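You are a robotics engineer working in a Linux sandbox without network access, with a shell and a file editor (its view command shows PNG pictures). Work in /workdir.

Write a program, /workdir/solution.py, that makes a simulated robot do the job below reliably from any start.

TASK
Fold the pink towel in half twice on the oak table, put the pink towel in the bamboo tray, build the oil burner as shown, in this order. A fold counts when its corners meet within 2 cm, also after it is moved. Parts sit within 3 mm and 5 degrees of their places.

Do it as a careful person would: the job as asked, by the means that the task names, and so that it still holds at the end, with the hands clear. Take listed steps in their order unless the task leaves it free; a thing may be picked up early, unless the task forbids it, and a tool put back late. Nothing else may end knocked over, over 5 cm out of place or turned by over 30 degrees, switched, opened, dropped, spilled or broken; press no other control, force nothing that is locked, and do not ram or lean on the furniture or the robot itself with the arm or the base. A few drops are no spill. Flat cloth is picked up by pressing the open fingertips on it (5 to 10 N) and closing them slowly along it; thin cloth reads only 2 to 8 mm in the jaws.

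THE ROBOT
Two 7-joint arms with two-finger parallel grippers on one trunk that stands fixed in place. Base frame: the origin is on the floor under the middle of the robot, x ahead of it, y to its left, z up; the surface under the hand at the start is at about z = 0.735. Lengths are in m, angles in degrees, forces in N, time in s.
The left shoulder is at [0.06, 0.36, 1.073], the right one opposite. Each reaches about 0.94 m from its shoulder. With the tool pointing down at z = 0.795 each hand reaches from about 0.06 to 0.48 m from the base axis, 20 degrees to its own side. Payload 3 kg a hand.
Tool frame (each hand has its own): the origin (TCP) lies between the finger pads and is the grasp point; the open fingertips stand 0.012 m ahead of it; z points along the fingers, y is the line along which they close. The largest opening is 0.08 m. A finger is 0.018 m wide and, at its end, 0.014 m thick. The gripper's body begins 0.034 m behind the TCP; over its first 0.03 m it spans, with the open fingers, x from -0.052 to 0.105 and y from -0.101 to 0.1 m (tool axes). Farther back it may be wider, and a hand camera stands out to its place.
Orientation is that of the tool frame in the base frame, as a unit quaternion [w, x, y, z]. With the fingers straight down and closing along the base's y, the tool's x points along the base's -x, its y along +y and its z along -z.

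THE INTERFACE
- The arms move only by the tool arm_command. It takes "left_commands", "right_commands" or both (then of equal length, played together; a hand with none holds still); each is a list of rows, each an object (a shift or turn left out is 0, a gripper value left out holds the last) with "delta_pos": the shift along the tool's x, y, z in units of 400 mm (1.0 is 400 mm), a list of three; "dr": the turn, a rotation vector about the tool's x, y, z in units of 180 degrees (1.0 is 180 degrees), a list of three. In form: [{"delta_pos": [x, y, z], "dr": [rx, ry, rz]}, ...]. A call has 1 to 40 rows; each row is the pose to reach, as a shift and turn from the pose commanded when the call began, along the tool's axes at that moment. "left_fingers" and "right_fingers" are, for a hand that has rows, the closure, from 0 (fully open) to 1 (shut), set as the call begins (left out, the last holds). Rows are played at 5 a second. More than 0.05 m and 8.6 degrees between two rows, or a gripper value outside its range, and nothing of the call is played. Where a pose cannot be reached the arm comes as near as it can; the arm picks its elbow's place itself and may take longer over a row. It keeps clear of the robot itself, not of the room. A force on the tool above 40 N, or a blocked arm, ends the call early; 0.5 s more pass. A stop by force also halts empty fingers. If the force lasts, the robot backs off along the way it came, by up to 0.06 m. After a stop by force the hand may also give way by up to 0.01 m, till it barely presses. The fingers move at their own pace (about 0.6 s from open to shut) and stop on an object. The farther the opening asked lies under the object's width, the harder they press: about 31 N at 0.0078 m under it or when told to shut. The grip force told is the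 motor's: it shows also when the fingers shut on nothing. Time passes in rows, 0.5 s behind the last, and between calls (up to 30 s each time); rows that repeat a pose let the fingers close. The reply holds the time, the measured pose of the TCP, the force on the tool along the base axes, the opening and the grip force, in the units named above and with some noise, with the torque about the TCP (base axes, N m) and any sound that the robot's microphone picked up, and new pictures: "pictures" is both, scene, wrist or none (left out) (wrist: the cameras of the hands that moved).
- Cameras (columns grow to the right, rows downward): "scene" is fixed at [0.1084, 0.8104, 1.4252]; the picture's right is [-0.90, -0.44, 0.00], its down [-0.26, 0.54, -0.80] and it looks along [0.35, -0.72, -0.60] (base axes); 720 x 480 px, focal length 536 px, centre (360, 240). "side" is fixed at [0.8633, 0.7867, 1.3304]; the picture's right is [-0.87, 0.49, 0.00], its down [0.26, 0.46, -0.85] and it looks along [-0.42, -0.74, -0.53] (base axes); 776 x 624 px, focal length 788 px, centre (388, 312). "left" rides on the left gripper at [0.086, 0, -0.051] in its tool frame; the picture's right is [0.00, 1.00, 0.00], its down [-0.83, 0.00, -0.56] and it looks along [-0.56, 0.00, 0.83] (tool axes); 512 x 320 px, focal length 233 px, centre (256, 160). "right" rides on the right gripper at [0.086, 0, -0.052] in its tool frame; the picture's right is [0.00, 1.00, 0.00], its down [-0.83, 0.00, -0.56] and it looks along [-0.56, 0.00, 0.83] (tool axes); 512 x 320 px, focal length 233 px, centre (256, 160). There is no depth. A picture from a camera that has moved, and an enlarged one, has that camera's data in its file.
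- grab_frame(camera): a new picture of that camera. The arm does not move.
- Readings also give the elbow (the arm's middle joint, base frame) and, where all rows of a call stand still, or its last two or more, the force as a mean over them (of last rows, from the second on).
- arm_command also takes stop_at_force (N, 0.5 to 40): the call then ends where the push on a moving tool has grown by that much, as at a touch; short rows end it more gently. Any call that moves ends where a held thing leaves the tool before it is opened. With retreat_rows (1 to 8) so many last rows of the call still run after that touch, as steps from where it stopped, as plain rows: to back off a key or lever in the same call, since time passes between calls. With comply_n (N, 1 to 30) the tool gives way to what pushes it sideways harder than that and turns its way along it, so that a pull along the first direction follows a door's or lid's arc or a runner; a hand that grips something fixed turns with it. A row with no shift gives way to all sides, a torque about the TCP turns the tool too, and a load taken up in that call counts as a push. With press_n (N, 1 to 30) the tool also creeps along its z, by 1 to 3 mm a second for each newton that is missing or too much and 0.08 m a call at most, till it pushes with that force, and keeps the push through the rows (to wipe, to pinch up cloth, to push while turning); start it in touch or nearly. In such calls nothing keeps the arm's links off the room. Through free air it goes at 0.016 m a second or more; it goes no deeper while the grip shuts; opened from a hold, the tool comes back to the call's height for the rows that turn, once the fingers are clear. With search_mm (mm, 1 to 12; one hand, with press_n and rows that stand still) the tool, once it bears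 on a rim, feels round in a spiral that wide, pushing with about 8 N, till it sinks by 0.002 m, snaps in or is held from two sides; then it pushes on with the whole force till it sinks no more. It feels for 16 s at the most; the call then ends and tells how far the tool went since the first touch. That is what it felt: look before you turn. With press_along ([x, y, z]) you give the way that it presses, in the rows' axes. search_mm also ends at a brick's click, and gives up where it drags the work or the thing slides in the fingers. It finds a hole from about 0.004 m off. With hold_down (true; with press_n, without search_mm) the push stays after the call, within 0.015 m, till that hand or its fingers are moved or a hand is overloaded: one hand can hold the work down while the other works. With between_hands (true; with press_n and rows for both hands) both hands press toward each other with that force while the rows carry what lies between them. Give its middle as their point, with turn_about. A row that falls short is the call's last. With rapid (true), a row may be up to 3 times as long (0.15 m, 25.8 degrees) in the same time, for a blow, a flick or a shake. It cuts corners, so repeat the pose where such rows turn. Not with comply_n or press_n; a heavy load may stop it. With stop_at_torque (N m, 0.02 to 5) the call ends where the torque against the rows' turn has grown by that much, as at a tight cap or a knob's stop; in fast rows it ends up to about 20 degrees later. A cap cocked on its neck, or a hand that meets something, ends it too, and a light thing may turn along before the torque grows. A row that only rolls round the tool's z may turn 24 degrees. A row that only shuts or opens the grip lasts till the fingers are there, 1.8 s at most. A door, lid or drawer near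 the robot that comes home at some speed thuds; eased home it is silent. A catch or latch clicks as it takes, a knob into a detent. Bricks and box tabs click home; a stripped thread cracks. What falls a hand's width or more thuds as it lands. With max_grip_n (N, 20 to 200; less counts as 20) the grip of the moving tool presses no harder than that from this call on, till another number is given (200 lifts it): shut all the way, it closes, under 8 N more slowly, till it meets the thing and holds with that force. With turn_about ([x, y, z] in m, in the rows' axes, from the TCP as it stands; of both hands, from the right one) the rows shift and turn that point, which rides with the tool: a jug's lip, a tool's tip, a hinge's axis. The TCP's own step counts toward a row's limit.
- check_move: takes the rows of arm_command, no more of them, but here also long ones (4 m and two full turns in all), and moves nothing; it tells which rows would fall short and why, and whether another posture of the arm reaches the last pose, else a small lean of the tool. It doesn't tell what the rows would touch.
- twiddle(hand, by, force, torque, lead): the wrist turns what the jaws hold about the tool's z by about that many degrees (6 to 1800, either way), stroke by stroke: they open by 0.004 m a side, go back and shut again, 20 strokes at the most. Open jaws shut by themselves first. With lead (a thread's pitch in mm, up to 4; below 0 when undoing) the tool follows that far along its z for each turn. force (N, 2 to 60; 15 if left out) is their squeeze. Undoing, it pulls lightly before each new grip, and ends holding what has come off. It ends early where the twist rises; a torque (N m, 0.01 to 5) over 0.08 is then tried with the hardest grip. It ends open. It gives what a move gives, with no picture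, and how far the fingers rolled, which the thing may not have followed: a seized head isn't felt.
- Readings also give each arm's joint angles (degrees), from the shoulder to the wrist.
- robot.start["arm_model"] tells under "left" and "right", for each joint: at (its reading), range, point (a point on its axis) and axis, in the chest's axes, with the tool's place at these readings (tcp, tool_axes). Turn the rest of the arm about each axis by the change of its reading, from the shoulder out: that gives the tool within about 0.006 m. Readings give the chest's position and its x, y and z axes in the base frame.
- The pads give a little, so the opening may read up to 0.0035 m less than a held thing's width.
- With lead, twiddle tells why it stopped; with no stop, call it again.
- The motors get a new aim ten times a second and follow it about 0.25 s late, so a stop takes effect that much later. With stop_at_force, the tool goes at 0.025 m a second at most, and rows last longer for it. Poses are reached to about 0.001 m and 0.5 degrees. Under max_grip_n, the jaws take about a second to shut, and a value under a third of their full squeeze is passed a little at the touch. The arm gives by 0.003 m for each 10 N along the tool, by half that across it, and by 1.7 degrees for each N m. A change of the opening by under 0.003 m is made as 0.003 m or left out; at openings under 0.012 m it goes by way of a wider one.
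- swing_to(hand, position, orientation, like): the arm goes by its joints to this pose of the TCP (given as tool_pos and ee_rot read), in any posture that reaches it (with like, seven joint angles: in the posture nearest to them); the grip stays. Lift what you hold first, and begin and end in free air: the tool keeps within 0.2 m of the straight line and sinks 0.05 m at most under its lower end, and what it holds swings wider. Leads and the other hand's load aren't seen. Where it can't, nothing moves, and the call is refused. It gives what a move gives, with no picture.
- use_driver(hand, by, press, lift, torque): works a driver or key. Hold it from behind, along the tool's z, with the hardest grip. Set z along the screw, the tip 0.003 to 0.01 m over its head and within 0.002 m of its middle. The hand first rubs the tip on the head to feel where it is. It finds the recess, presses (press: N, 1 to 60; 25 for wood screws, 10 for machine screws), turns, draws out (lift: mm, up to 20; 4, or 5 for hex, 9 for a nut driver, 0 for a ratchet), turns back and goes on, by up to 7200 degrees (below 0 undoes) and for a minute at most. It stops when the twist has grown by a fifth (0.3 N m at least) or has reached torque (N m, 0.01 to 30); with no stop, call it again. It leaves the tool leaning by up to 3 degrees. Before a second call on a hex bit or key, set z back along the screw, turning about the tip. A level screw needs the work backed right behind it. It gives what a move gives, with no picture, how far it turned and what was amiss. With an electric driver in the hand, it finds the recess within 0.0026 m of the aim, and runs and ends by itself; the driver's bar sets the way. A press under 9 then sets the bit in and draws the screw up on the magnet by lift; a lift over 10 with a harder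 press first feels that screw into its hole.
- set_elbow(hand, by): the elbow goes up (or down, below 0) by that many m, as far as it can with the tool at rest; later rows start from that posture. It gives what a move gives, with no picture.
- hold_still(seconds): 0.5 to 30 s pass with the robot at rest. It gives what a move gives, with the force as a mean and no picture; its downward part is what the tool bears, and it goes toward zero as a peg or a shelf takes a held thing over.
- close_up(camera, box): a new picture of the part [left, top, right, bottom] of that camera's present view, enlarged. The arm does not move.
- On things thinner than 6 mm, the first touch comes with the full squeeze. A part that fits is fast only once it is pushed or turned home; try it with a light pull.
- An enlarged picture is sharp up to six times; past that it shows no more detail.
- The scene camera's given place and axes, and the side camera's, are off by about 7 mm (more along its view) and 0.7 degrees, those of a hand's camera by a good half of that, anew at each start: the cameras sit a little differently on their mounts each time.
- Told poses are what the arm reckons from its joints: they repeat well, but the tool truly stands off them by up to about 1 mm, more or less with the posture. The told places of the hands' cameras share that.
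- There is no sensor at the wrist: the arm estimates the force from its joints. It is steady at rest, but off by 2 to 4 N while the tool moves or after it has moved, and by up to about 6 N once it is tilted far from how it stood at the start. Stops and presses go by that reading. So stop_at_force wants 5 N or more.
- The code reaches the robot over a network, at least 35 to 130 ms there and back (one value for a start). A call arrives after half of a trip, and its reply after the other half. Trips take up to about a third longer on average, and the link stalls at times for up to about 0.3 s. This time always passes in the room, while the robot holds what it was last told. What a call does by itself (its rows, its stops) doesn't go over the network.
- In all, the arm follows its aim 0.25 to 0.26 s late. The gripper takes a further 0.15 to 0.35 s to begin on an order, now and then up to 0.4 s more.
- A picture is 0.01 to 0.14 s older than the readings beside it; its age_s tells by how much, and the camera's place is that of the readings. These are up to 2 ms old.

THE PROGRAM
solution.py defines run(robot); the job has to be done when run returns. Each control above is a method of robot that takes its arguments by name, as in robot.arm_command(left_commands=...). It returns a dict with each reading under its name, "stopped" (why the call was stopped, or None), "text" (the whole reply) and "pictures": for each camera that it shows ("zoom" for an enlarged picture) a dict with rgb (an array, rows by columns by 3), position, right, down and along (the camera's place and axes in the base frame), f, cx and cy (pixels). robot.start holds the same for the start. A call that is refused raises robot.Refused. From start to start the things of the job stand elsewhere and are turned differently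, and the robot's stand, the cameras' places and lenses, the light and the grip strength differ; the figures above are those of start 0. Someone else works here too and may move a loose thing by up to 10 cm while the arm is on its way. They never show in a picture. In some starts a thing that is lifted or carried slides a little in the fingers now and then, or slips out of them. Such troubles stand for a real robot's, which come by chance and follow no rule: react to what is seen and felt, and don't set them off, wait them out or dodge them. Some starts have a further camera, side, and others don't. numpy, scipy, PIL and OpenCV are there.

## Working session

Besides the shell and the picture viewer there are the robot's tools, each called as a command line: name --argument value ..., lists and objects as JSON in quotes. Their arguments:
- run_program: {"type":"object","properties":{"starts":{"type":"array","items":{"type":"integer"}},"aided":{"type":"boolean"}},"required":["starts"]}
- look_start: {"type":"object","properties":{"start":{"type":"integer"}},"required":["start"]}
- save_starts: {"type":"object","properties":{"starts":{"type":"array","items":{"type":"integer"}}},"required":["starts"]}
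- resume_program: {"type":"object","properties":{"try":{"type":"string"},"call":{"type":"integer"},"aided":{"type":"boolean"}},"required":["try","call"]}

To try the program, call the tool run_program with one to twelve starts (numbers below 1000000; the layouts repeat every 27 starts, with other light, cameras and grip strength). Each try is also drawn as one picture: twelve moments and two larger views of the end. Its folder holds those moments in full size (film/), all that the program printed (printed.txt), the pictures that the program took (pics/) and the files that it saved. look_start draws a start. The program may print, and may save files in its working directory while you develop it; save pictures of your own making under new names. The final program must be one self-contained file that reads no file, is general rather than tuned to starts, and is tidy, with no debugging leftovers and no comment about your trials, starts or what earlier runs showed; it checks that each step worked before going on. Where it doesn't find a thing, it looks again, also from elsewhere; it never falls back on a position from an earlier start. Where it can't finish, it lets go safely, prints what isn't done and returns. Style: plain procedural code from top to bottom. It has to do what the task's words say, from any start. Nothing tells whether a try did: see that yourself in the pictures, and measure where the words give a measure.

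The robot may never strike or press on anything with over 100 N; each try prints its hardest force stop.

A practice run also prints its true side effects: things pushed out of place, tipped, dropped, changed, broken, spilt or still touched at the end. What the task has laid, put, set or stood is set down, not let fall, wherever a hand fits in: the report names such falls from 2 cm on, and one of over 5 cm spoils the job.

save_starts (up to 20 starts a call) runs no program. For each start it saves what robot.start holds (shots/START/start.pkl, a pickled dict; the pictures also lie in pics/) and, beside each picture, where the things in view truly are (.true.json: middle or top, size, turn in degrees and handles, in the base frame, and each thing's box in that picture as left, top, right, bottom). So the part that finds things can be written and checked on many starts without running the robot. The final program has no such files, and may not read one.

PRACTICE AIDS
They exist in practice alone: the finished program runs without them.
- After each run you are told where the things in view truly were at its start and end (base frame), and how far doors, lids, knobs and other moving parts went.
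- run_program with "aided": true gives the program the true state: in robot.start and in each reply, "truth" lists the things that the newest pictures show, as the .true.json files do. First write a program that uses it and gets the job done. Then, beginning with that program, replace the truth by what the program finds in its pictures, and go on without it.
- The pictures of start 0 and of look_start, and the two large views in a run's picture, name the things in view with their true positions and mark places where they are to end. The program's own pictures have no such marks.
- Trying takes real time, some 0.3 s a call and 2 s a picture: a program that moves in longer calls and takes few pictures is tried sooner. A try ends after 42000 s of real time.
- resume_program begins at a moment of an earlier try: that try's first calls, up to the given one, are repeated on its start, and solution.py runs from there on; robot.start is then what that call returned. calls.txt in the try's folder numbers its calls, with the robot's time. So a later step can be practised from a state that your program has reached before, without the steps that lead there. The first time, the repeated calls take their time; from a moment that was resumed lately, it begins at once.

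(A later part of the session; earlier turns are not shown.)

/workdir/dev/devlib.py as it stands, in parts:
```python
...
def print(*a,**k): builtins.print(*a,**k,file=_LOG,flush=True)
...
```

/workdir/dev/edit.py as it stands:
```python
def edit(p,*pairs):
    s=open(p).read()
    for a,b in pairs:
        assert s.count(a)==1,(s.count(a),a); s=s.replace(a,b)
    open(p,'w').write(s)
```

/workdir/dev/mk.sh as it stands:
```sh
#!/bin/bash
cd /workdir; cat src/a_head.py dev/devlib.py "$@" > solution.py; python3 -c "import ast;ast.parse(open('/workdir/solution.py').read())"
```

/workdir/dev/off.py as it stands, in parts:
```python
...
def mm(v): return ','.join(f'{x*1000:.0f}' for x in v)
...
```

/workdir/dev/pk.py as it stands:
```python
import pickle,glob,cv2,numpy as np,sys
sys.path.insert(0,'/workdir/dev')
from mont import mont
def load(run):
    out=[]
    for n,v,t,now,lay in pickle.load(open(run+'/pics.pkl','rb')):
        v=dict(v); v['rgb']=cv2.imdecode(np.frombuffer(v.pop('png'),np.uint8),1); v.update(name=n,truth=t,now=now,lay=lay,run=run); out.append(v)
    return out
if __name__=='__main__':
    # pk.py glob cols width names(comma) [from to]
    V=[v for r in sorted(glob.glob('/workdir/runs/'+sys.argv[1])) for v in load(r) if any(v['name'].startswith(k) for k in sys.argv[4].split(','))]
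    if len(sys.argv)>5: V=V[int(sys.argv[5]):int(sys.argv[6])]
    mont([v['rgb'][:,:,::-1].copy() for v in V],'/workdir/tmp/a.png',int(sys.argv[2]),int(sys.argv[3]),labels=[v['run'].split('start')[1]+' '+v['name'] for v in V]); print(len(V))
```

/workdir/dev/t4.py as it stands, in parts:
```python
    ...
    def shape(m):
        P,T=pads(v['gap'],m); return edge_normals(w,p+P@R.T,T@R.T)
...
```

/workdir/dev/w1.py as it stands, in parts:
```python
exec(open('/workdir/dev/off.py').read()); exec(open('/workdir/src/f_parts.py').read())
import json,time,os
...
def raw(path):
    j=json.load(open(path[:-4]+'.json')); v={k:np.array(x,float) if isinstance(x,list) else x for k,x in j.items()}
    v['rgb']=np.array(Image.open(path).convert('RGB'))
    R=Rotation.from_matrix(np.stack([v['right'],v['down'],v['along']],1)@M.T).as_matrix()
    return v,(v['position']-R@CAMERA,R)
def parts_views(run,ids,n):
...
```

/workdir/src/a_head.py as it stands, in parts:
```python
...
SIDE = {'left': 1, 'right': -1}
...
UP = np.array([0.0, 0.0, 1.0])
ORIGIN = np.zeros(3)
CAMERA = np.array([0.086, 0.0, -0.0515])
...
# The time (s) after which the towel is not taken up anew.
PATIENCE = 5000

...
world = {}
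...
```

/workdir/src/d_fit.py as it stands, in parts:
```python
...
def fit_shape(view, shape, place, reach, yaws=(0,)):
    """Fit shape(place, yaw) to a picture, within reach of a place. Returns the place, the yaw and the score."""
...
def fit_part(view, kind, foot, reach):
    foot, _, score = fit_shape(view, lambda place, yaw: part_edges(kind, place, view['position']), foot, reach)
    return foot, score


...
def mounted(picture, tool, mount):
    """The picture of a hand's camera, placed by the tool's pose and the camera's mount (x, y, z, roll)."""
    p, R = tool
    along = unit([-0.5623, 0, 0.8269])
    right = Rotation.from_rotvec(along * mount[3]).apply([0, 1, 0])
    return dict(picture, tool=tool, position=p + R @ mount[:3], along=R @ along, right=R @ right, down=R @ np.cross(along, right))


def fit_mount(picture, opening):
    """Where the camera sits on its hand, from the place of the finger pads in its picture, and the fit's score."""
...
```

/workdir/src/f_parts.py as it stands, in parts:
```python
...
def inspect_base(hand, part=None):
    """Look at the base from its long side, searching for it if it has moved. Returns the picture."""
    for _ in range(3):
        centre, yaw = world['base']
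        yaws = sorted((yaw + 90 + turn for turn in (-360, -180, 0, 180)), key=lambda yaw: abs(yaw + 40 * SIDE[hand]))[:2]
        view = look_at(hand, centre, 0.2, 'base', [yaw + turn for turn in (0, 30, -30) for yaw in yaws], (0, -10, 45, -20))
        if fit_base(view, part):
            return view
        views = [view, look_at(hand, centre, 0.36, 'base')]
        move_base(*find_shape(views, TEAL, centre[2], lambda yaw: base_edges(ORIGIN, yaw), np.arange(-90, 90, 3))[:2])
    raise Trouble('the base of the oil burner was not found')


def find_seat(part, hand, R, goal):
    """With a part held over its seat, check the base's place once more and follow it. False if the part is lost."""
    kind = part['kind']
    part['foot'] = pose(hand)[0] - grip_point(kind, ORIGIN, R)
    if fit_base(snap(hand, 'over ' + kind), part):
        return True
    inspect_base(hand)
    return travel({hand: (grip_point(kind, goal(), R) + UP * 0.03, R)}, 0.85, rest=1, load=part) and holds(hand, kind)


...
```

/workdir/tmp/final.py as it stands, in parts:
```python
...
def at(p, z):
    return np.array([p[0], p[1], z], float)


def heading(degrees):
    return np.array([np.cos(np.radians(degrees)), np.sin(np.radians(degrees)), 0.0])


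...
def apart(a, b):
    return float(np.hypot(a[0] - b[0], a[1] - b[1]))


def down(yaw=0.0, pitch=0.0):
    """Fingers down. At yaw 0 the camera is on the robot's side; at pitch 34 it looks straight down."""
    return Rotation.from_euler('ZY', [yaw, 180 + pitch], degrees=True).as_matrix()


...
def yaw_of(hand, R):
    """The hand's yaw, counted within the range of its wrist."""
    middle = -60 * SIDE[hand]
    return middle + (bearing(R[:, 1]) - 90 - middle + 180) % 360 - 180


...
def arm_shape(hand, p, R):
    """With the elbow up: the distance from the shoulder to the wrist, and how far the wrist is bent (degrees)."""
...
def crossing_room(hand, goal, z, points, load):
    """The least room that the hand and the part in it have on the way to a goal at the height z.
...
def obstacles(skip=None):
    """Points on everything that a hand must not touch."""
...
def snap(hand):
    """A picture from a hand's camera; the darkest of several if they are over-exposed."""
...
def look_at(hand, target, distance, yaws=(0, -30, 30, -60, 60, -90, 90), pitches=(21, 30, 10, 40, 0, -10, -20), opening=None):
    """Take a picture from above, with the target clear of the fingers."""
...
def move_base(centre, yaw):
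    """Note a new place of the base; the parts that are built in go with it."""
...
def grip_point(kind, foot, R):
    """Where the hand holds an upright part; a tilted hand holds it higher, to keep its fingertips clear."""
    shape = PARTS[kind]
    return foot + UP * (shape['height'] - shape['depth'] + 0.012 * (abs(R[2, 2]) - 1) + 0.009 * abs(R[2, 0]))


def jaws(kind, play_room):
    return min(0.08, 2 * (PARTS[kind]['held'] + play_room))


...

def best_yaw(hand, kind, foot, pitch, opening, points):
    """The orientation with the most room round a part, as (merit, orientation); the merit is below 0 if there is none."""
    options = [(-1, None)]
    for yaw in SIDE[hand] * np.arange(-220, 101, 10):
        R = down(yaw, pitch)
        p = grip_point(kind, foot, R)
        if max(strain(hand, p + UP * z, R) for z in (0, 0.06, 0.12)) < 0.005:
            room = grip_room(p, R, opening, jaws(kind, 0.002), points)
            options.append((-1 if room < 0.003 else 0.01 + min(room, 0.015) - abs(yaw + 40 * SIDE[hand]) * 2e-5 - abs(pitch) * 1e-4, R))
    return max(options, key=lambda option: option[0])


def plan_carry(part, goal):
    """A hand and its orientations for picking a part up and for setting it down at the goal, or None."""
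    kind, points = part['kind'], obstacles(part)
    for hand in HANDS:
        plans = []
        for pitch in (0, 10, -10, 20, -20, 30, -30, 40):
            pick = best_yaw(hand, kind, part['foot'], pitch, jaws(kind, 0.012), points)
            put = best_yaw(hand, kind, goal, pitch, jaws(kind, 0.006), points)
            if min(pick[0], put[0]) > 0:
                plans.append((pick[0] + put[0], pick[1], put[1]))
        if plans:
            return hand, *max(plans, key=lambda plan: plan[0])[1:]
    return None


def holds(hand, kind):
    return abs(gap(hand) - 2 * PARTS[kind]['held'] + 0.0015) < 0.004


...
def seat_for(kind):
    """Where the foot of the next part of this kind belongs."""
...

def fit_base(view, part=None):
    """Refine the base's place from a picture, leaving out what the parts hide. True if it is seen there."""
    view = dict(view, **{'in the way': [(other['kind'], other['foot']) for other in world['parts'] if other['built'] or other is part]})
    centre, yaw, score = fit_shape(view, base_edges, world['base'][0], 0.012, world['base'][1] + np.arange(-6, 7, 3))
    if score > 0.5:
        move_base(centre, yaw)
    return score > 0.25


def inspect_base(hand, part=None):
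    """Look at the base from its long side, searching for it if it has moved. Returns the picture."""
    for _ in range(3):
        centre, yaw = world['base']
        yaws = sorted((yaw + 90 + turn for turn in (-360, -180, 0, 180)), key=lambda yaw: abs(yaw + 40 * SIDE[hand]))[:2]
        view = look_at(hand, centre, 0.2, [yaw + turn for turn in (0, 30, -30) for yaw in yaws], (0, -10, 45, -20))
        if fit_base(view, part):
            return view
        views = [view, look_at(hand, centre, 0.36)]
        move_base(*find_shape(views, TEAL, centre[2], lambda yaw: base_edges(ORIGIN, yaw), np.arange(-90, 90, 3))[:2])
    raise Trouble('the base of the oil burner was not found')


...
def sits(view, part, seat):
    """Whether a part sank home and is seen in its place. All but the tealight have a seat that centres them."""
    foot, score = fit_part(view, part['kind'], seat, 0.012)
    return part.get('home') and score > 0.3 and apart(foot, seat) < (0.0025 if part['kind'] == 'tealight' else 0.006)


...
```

```bash
cd /workdir && sed -n 43,54p src/d_fit.py && cat > dev/x1.py <<'E'
__name__='x'; exec(open('/workdir/dev/w1.py').read())
run='runs/093_start250'
V=parts_views(run,[1599,1601,1603,1605],250)
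v0,(p0,R0)=raw(run+'/pics/000_left.png'); D=R0.T@down(0)
m=np.median([fit_mount(raw(f'{run}/pics/{i:03d}_left.png')[0],.0801)[0] for i in (0,1599,1601,1603)],0)
def view(i,g):
    v,(p,R)=raw(f'{run}/pics/{i:03d}_left.png'); R=R@D; p=v['position']-R@(R0@D).T@(v0['position']-START)
    return dict(mounted(v,(p,R),m),gap=g)
START=v0['position']-down(0)@CAMERA
c=np.array([.513,.345,.753]); world['base']=c,-90
world['parts']=[dict(kind=k,foot=c+UP*z,lies=None,built=True) for k,z in (('tealight',-.006),('chimney',-.006),('dish',.0545))]
for i,g,held in ((1576,.07,0),(1584,.0185,1),(1591,.032,0),(1615,.08,0),(1636,.08,0),(1644,.0185,1),(1650,.032,0),(1704,.08,0)):
    v=view(i,g); p,R=v['tool']
    way=[(o['kind'],o['foot']) for o in world['parts']]
    if held: way.append(('bottle',p-grip_point('bottle',ORIGIN,R)))
    ce,yaw,s=fit_shape(dict(v,**{'in the way':way}),base_edges,world['base'][0],.012,world['base'][1]+np.arange(-6,7,3))
    print(i,'tool',mm(p),'yaw',round(yaw_of('left',R)),'pitch',round(np.degrees(np.arcsin(R[2,0]))),'base',mm(ce),round(yaw,1),round(s,2),'seat',mm(ce+.06*heading(yaw)),'shape',np.round(arm_shape('left',p,R),2))
    if held: print('   held foot nominal',mm(way[-1][1]),'fit',[ (mm(f),round(s,2)) for f,s in [fit_part(v,'bottle',way[-1][1],.006)]])
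    if s>.5: move_base(ce,yaw)
for i,f in ((1578,(.261,.362,.735)),(1581,(.261,.362,.735))):
    v=view(i,.044); p,R=v['tool']; print(i,mm(p),round(yaw_of('left',R)),round(np.degrees(np.arcsin(R[2,0]))),[(mm(f),round(s,2)) for f,s in [fit_part(v,'bottle',at(p,.735),.012)]])
for i in (1591,1593,1596,1615,1636,1638,1641,1650,1652):
    v=view(i,.044); p,R=v['tool']; print(i,mm(p),round(yaw_of('left',R)),round(np.degrees(np.arcsin(R[2,0]))),[(mm(f),round(s,2)) for f,s in [fit_part(v,'bottle',np.array([.511,.287,z]),.012) for z in (.747,.753)]])
E
timeout 200 python3 dev/x1.py; sed -n 1478,1504p runs/093_start250/calls.txt | awk '{printf "%s %s %s | ", $1,$2,$4}'
```

```text
def tones(view):
    """The picture on a log scale, with NaN where the fingers or parts in the way hide it."""
    image = np.log(cv2.GaussianBlur(view['rgb'].astype(np.float32), (0, 0), 0.6) + 25)
    if 'gap' in view:
        hidden = finger_mask(view).astype(np.uint8)
        for kind, foot in view.get('in the way', []):
            ends = [ring(foot + UP * z, PARTS[kind]['radius'] + 0.003) for z in (0.006, PARTS[kind]['height'])]
            fill_hull(hidden, view, np.concatenate(ends))
        image[hidden > 0] = np.nan
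    return image


1478 2865.5 arm_command | 1479 2865.6 grab_frame | 1480 2866.3 arm_command | 1481 2868.5 arm_command | 1482 2868.5 grab_frame | 1483 2870.5 arm_command | 1484 2872.8 arm_command | 1485 2872.8 grab_frame | 1486 2874.1 arm_command | 1487 2877.2 arm_command | 1488 2878.4 arm_command | 1489 2879.5 arm_command | 1490 2882.2 arm_command | 1491 2882.2 grab_frame | 1492 2885.2 arm_command | 1493 2885.2 grab_frame | 1494 2886.2 arm_command | 1495 2888.3 arm_command | 1496 2888.3 grab_frame | 1497 2890.1 arm_command | 1498 2893.0 arm_command | 1499 2893.1 grab_frame | 1500 2894.3 arm_command | 1501 2897.3 arm_command | 1502 2898.4 arm_command | 1503 2899.6 arm_command | 1504 2901.9 arm_command | Traceback (most recent call last):
  File "/workdir/dev/x1.py", line 1, in <module>
    __name__='x'; exec(open('/workdir/dev/w1.py').read())
                  ~~~~^^^^^^^^^^^^^^^^^^^^^^^^^^^^^^^^^^^
  File "<string>", line 1, in <module>
  File "<string>", line 3, in <module>
  File "/workdir/dev/pk.py", line 3, in <module>
    from mont import mont
  File "/workdir/dev/mont.py", line 2, in <module>
    run,a,b,out=sys.argv[1],int(sys.argv[2]),int(sys.argv[3]),sys.argv[4]
                ~~~~~~~~^^^
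IndexError: list index out of range
```

```bash
cd /workdir && mv dev/mont.py dev/sheet_x.py && cat > dev/mont.py <<'E'
import cv2,numpy as np
def mont(ims,out,cols=4,w=480):
    T=[cv2.resize(i,(w,w*ims[0].shape[0]//ims[0].shape[1])) for i in ims]
    while len(T)%cols:T.append(T[0]*0)
    cv2.imwrite(out,np.vstack([np.hstack(T[i:i+cols]) for i in range(0,len(T),cols)])[...,::-1])
E
timeout 200 python3 dev/x1.py; sed -n 1504,1520p runs/093_start250/calls.txt | awk '{printf "%s %s %s | ", $1,$2,$4}'
```

```text
1576 tool 527,344,887 yaw 0 pitch 0 base 514,344,753 -89.9 0.62 seat 514,284,753 shape [ 0.38 31.61]
1584 tool 515,285,836 yaw -80 pitch 40 base 512,342,753 -90.0 0.41 seat 512,282,753 shape [ 0.44 46.27]
   held foot nominal 515,285,776 fit [('514,284,776', np.float64(0.34))]
1591 tool 527,344,888 yaw 0 pitch 0 base 514,346,753 -95.3 0.45 seat 508,287,753 shape [ 0.38 31.12]
1615 tool 533,344,888 yaw -3 pitch 0 base 513,346,753 -95.5 0.45 seat 507,286,753 shape [ 0.39 31.78]
1636 tool 532,346,888 yaw -3 pitch 0 base 513,346,753 -95.5 0.44 seat 507,286,753 shape [ 0.39 31.58]
1644 tool 516,287,835 yaw -80 pitch 20 base 513,345,753 -95.2 0.45 seat 507,285,753 shape [ 0.4  34.41]
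   held foot nominal 516,287,776 fit [('516,284,776', np.float64(0.35))]
1650 tool 532,347,887 yaw -3 pitch 0 base 514,346,753 -95.3 0.49 seat 508,286,753 shape [ 0.38 31.2 ]
1704 tool 532,344,887 yaw -6 pitch 0 base 513,346,753 -95.4 0.47 seat 508,286,753 shape [ 0.39 31.53]
1578 263,363,855 -40 40 [('261,362,735', np.float64(0.61))]
1581 262,362,794 -40 40 [('261,363,735', np.float64(0.52))]
1591 527,344,888 0 0 [('508,287,747', np.float64(0.45)), ('504,290,753', np.float64(0.4))]
1593 508,285,865 -80 10 [('508,286,747', np.float64(0.48)), ('506,290,753', np.float64(0.41))]
1596 508,286,805 -80 10 [('507,287,747', np.float64(0.23)), ('506,297,753', np.float64(0.19))]
1615 533,344,888 -3 0 [('507,287,747', np.float64(0.58)), ('505,290,753', np.float64(0.48))]
1636 532,346,888 -3 0 [('507,286,747', np.float64(0.52)), ('505,290,753', np.float64(0.49))]
1638 510,287,858 -80 20 [('508,286,747', np.float64(0.41)), ('506,290,753', np.float64(0.32))]
1641 509,281,798 -80 20 [('507,287,747', np.float64(0.38)), ('506,290,753', np.float64(0.2))]
1650 532,347,887 -3 0 [('519,291,747', np.float64(0.65)), ('516,294,753', np.float64(0.57))]
1652 517,287,866 -70 10 [('518,288,747', np.float64(0.48)), ('516,292,753', np.float64(0.36))]
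1504 2901.9 arm_command | 1505 2901.9 grab_frame | 1506 2905.4 arm_command | 1507 2905.5 grab_frame | 1508 2906.3 arm_command | 1509 2908.4 arm_command | 1510 2908.5 grab_frame | 1511 2910.3 arm_command | 1512 2913.8 arm_command | 1513 2913.8 grab_frame | 1514 2915.1 arm_command | 1515 2917.3 arm_command | 1516 2934.5 arm_command | 1517 2935.8 arm_command | 1518 2937.0 arm_command | 1519 2940.7 arm_command | 1520 2940.7 grab_frame | 
```

```bash
cd /workdir && cat > dev/x2.py <<'E'
__name__='x'; exec(open('/workdir/dev/w1.py').read())
import glob,sys
from pk import load
rng=np.random.default_rng(0); rows=[]; t0=time.time()
runs=[r for r in sorted(glob.glob('runs/0[5-8]*'))[::-1] if glob.glob(r+'/*.pkl') or glob.glob(r+'/*.pk*')]
for r in runs:
    if time.time()-t0>70: break
    try: A=load(r)
    except Exception as e: continue
    for v in A:
        if v['name']!='base' and not v['name'].startswith('over '): continue
        T=[t for t in (v.get('truth') or []) if t['name']=='burner base']
        if not T or 'lay' not in v or 'world' not in v['lay']: continue
        world.clear(); world.update(v['lay']['world']); c0,y0=world['base']
        if any('built' not in o for o in world['parts']): continue
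        c=at(T[0]['centre'],c0[2]); y=y0+(T[0]['yaw']-y0+90)%180-90
        if apart(c,c0)>.012 or np.linalg.norm(v['position']-c)>.3: continue
        way=[(o['kind'],o['foot']) for o in world['parts'] if o['built'] or apart(o['foot'],c)<.07]
        u=dict(v,**{'in the way':way})
        f=lambda c,y: fit_shape(u,base_edges,c,.012,y+np.arange(-6,7,3))
        ce,yaw,s=f(c0,y0)
        cs=c+rng.uniform(.025,.1)*heading(rng.uniform(0,360)); cf,yf,sf=f(cs,y)
        rows.append((v['name']=='base',s,1000*apart(ce,c)+abs(yaw-y),1000*apart(ce,c0)+abs(yaw-y0),sf,1000*apart(cf,cs)+abs(yf-y)))
R=np.array(rows); print(len(R))
for k in (1,0):
    Q=R[R[:,0]==k]; print('side' if k else 'over',len(Q),'score pct',np.percentile(Q[:,1],[0,2,10,50]).round(2),'false pct',np.percentile(Q[:,4],[50,90,98,100]).round(2))
    for a,b in ((0,.25),(.25,.35),(.35,.42),(.42,.5),(.5,1)):
        q=Q[(Q[:,1]>a)&(Q[:,1]<=b)]
        if len(q): print('  ',a,b,len(q),'err',np.percentile(q[:,2],[50,90,100]).round(1),'vs prior',np.percentile(q[:,3],[50,90,100]).round(1))
E
cat > dev/x3.py <<'E'
__name__='x'; exec(open('/workdir/dev/w1.py').read())
parts_views('runs/093_start246',[762],246)
c=np.array([.774,.249,.753]); world['base']=c,54; world['tray']=(np.array([.708,.247,.744]),-99)
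world['parts']=[dict(kind=k,foot=c+UP*z,lies=None,built=True) for k,z in (('tealight',-.006),('chimney',-.006),('dish',.0545))]
world['parts'].append(dict(kind='bottle',foot=seat_for('bottle'),lies=None,built=True))
part=dict(kind='bottle',foot=np.array([.525,.52,.735]),lies=None,built=False); world['parts'].append(part)
hand,pick,put=plan_carry(part,seat_for('bottle')); print(hand,yaw_of(hand,pick),yaw_of(hand,put),pick[2,0],mm(seat_for('bottle')))
p=grip_point('bottle',part['foot'],pick); pose=lambda h:(p,pick); gap=lambda h:.0185
goal=grip_point('bottle',seat_for('bottle'),put)+UP*.03,put
print([(round(z,3),round(crossing_room(hand,goal,z,obstacles(part),part),4)) for z in np.arange(p[2]+.025,1.1,.015).tolist()])
E
(timeout 120 python3 dev/x2.py & timeout 60 python3 dev/x3.py | sed 's/np.float64//g'; wait)
```

```text
left 10.0 -110.0 0.17364817766693047 739,200,747
[(0.818, (0.0055)), (0.833, (0.0055)), (0.848, (0.0108)), (0.863, (0.0157)), (0.878, (0.0157)), (0.893, (0.0157)), (0.908, (0.0187)), (0.923, (0.0192)), (0.938, (0.0197)), (0.953, (0.0202)), (0.968, (0.0207)), (0.983, (0.0211)), (0.998, (0.0216)), (1.013, (0.022)), (1.028, (0.0225)), (1.043, (0.023)), (1.058, (0.0235)), (1.073, (0.024)), (1.088, (0.0245))]
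266
side 157 score pct [0.41 0.42 0.45 0.7 ] false pct [0.1  0.19 0.24 0.27]
   0.35 0.42 2 err [2.7 3.2 3.3] vs prior [3.  4.1 4.4]
   0.42 0.5 17 err [1.6 2.8 3. ] vs prior [1.  2.3 2.9]
   0.5 1 138 err [1.5 2.  5.1] vs prior [ 1.4  4.2 15.2]
over 109 score pct [0.28 0.29 0.35 0.62] false pct [0.1  0.19 0.22 0.27]
   0.25 0.35 11 err [1.6 2.5 4.8] vs prior [3.3 5.  6. ]
   0.35 0.42 7 err [1.5 2.  2.2] vs prior [1.1 1.8 1.8]
   0.42 0.5 2 err [0.9 1.3 1.4] vs prior [1.8 2.7 2.9]
   0.5 1 89 err [1.2 1.9 3.6] vs prior [0.9 2.3 6.1]
```

```bash
cd /workdir && python3 - <<'E'
import sys; sys.path.insert(0,'dev')
from edit import edit
edit('src/f_parts.py',
('''def best_yaw(hand, kind, foot, pitch, opening, points):
    """The orientation with the most room round a part, as (merit, orientation); the merit is below 0 if there is none."""
''','''def out_of_sight(foot, p, R, points):
    """Whether something tall stands between the hand's camera and a part's foot."""
    sight = np.linspace(p + R @ CAMERA, foot, 10)[:7]
    return spatial.distance.cdist(sight, points[points[:, 2] > foot[2] + 0.03]).min(initial=1) < 0.018


def best_yaw(hand, kind, foot, pitch, opening, points, to_see=False):
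    """The orientation with the most room round a part, as (merit, orientation); the merit is below 0 if there is none."""
'''),
('''            options.append((-1 if room < 0.003 else 0.01 + min(room, 0.015) - abs(yaw + 40 * SIDE[hand]) * 2e-5 - abs(pitch) * 1e-4, R))
''','''            awkward = abs(yaw + 40 * SIDE[hand]) * 2e-5 + abs(pitch) * 1e-4 + 0.005 * (to_see and out_of_sight(foot, p, R, points))
            options.append((-1 if room < 0.003 else 0.01 + min(room, 0.015) - awkward, R))
'''),
("jaws(kind, 0.012), points)\n            put","jaws(kind, 0.012), points, to_see=True)\n            put"),
('''def fit_base(view, part=None):
    """Refine the base's place from a picture, leaving out what the parts hide. True if it is seen there."""
''','''def fit_base(view, part, enough):
    """Fit the base to a picture, leaving out what the parts hide. A clear fit is its new place; a faint one can only confirm it."""
'''),
('''    if score > 0.5:
        move_base(centre, yaw)
    return score > 0.25
''','''    if score > enough:
        move_base(centre, yaw)
    return score > 0.25 and apart(centre, world['base'][0]) < 0.005 and abs(yaw - world['base'][1]) < 3
'''),
("if fit_base(view, part):","if fit_base(view, part, 0.33):"),
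("if fit_base(snap(hand, 'over ' + kind), part):","if fit_base(snap(hand, 'over ' + kind), part, 0.5):"),
('''    for _ in range(3):
        centre, yaw = world['base']
''','''    distance = 0.22 if holds(hand, 'bottle') else 0.2
    for _ in range(3):
        centre, yaw = world['base']
'''),
("look_at(hand, centre, 0.2, 'base',","look_at(hand, centre, distance, 'base',"))
edit('src/a_head.py',('PATIENCE = 5000','PATIENCE = 3400'))
E
python3 dev/final.py && cp tmp/final.py solution.py && python3 -m py_compile solution.py && python3 dev/lint.py solution.py | grep -v "unused local"; diff tmp/final_093.py solution.py
cat > dev/x4.py <<'E'
exec(open('/workdir/dev/x1.py').read().split('for i,g,held')[0])
import sys; sys.path.insert(0,'/workdir'); import solution as S
S.world.update(world); W=S.world
part=dict(kind='bottle',foot=np.array([.261,.362,.735]),lies=None,built=False); W['parts'].append(part)
show=lambda pl:(pl[0],[(round(S.yaw_of(pl[0],R)),round(np.degrees(np.arcsin(R[2,0])))) for R in pl[1:]])
print(S.fit_base(view(1576,.07),None,.33),W['base'])
t=time.time(); print(show(S.plan_carry(part,S.seat_for('bottle'))),time.time()-t)
part['foot']=np.array([.515,.285,.776]); print(S.fit_base(view(1584,.0185),part,.5),W['base'])
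part.update(foot=np.array([.509,.286,.747]),home=True); v=view(1591,.032)
print(S.fit_base(v,part,.33),W['base'],'sits',S.sits(v,part,S.seat_for('bottle')))
print('regrip',show(S.plan_carry(part,S.seat_for('bottle'))))
part.update(foot=np.array([.516,.29,.747]),home=True); v=view(1650,.032)
print(S.fit_base(v,part,.33),'sits when beside its socket',S.sits(v,part,S.seat_for('bottle')),show(S.plan_carry(part,S.seat_for('bottle'))))
E
python3 dev/x4.py
```

```text
1843 lines
unused []
longest 139
21c21
< PATIENCE = 5000
---
> PATIENCE = 3400
980c980,986
< def best_yaw(hand, kind, foot, pitch, opening, points):
---
> def out_of_sight(foot, p, R, points):
>     """Whether something tall stands between the hand's camera and a part's foot."""
>     sight = np.linspace(p + R @ CAMERA, foot, 10)[:7]
>     return spatial.distance.cdist(sight, points[points[:, 2] > foot[2] + 0.03]).min(initial=1) < 0.018
> 
> 
> def best_yaw(hand, kind, foot, pitch, opening, points, to_see=False):
988c994,995
<             options.append((-1 if room < 0.003 else 0.01 + min(room, 0.015) - abs(yaw + 40 * SIDE[hand]) * 2e-5 - abs(pitch) * 1e-4, R))
---
>             awkward = abs(yaw + 40 * SIDE[hand]) * 2e-5 + abs(pitch) * 1e-4 + 0.005 * (to_see and out_of_sight(foot, p, R, points))
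>             options.append((-1 if room < 0.003 else 0.01 + min(room, 0.015) - awkward, R))
998c1005
<             pick = best_yaw(hand, kind, part['foot'], pitch, jaws(kind, 0.012), points)
---
>             pick = best_yaw(hand, kind, part['foot'], pitch, jaws(kind, 0.012), points, to_see=True)
1212,1213c1219,1220
< def fit_base(view, part=None):
<     """Refine the base's place from a picture, leaving out what the parts hide. True if it is seen there."""
---
> def fit_base(view, part, enough):
>     """Fit the base to a picture, leaving out what the parts hide. A clear fit is its new place; a faint one can only confirm it."""
1216c1223
<     if score > 0.5:
---
>     if score > enough:
1218c1225
<     return score > 0.25
---
>     return score > 0.25 and apart(centre, world['base'][0]) < 0.005 and abs(yaw - world['base'][1]) < 3
1222a1230
>     distance = 0.22 if holds(hand, 'bottle') else 0.2
1226,1227c1234,1235
<         view = look_at(hand, centre, 0.2, [yaw + turn for turn in (0, 30, -30) for yaw in yaws], (0, -10, 45, -20))
<         if fit_base(view, part):
---
>         view = look_at(hand, centre, distance, 'base', [yaw + turn for turn in (0, 30, -30) for yaw in yaws], (0, -10, 45, -20))
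>         if fit_base(view, part, 0.33):
1238c1246
<     if fit_base(snap(hand), part):
---
>     if fit_base(snap(hand), part, 0.5):
True (array([0.51361127, 0.34389424, 0.753     ]), np.float64(-89.90384370227194))
('left', [(-40, 40), (-80, 40)]) 0.2897794246673584
True (array([0.51361127, 0.34389424, 0.753     ]), np.float64(-89.90384370227194))
True (array([0.51351877, 0.34668718, 0.753     ]), np.float64(-95.74503427797497)) sits True
regrip ('left', [(60, -10), (60, -10)])
True sits when beside its socket False ('left', [(80, -10), (60, -10)])
```

```bash
cd /workdir && cat dev/final.py
```

```text
# build the final solution.py from src
import re,glob,ast
s=''.join(open(f).read() for f in sorted(glob.glob('/workdir/src/[a-h]_*.py')))
s=''.join(l for l in s.splitlines(True) if not l.rstrip().endswith('# DEV'))
s=s.replace("def snap(hand, name=''):","def snap(hand):").replace("distance, name='', ","distance, ").replace("distance, name, ","distance, ").replace("snap(hand, name)","snap(hand)")
s=re.sub(r"(snap\((?:hand|other|'left'|'right')), '[a-z ]+'(?: \+ kind)?\)",r"\1)",s)
s=re.sub(r", '(?:spread|heap|strip|packet|tip|tips|base|bamboo)'(?=[,)])",lambda m:m[0],s)
s=re.sub(r"((?:look_at|see_towel)\(.*?, 0\.\d+), '[a-z]+'",r"\1",s)
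s=re.sub(r"\n{4,}","\n\n\n",s).rstrip()+'\n'
ast.parse(s); open('/workdir/tmp/final.py','w').write(s); print(s.count('\n'),'lines')
```

```bash
cd /workdir && sed -i 's/\\(\.\*?, 0\\\.\\d+), /\\(.*?, (?:0\\.\\d+|distance)), /' dev/final.py && python3 dev/final.py && cp tmp/final.py solution.py && python3 -m py_compile solution.py && grep -n "look_at(\|snap(hand, '\|fit_base(" solution.py | cut -c1-170; ! grep -n "distance, 'base'" solution.py && echo CLEAN
```

```text
1843 lines
808:def look_at(hand, target, distance, yaws=(0, -30, 30, -60, 60, -90, 90), pitches=(21, 30, 10, 40, 0, -10, -20), opening=None):
846:    view = look_at('right', world['bamboo'][0], 0.36, opening=0.08)
1219:def fit_base(view, part, enough):
1234:        view = look_at(hand, centre, distance, [yaw + turn for turn in (0, 30, -30) for yaw in yaws], (0, -10, 45, -20))
1235:        if fit_base(view, part, 0.33):
1237:        views = [view, look_at(hand, centre, 0.36)]
1246:    if fit_base(snap(hand), part, 0.5):
1303:        state['overview'] = look_at('right', near, distance, opening=0.08)
1501:    edge = towel_outline(look_at(hand, fold_place(0.09, 0.1 * SIDE[hand] - 0.03), 0.3, opening=0.08))[0]
1603:    view = look_at(hand, fold_place(0.09, 0.04 * SIDE[hand]), 0.27, opening=0.08)
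CLEAN
```

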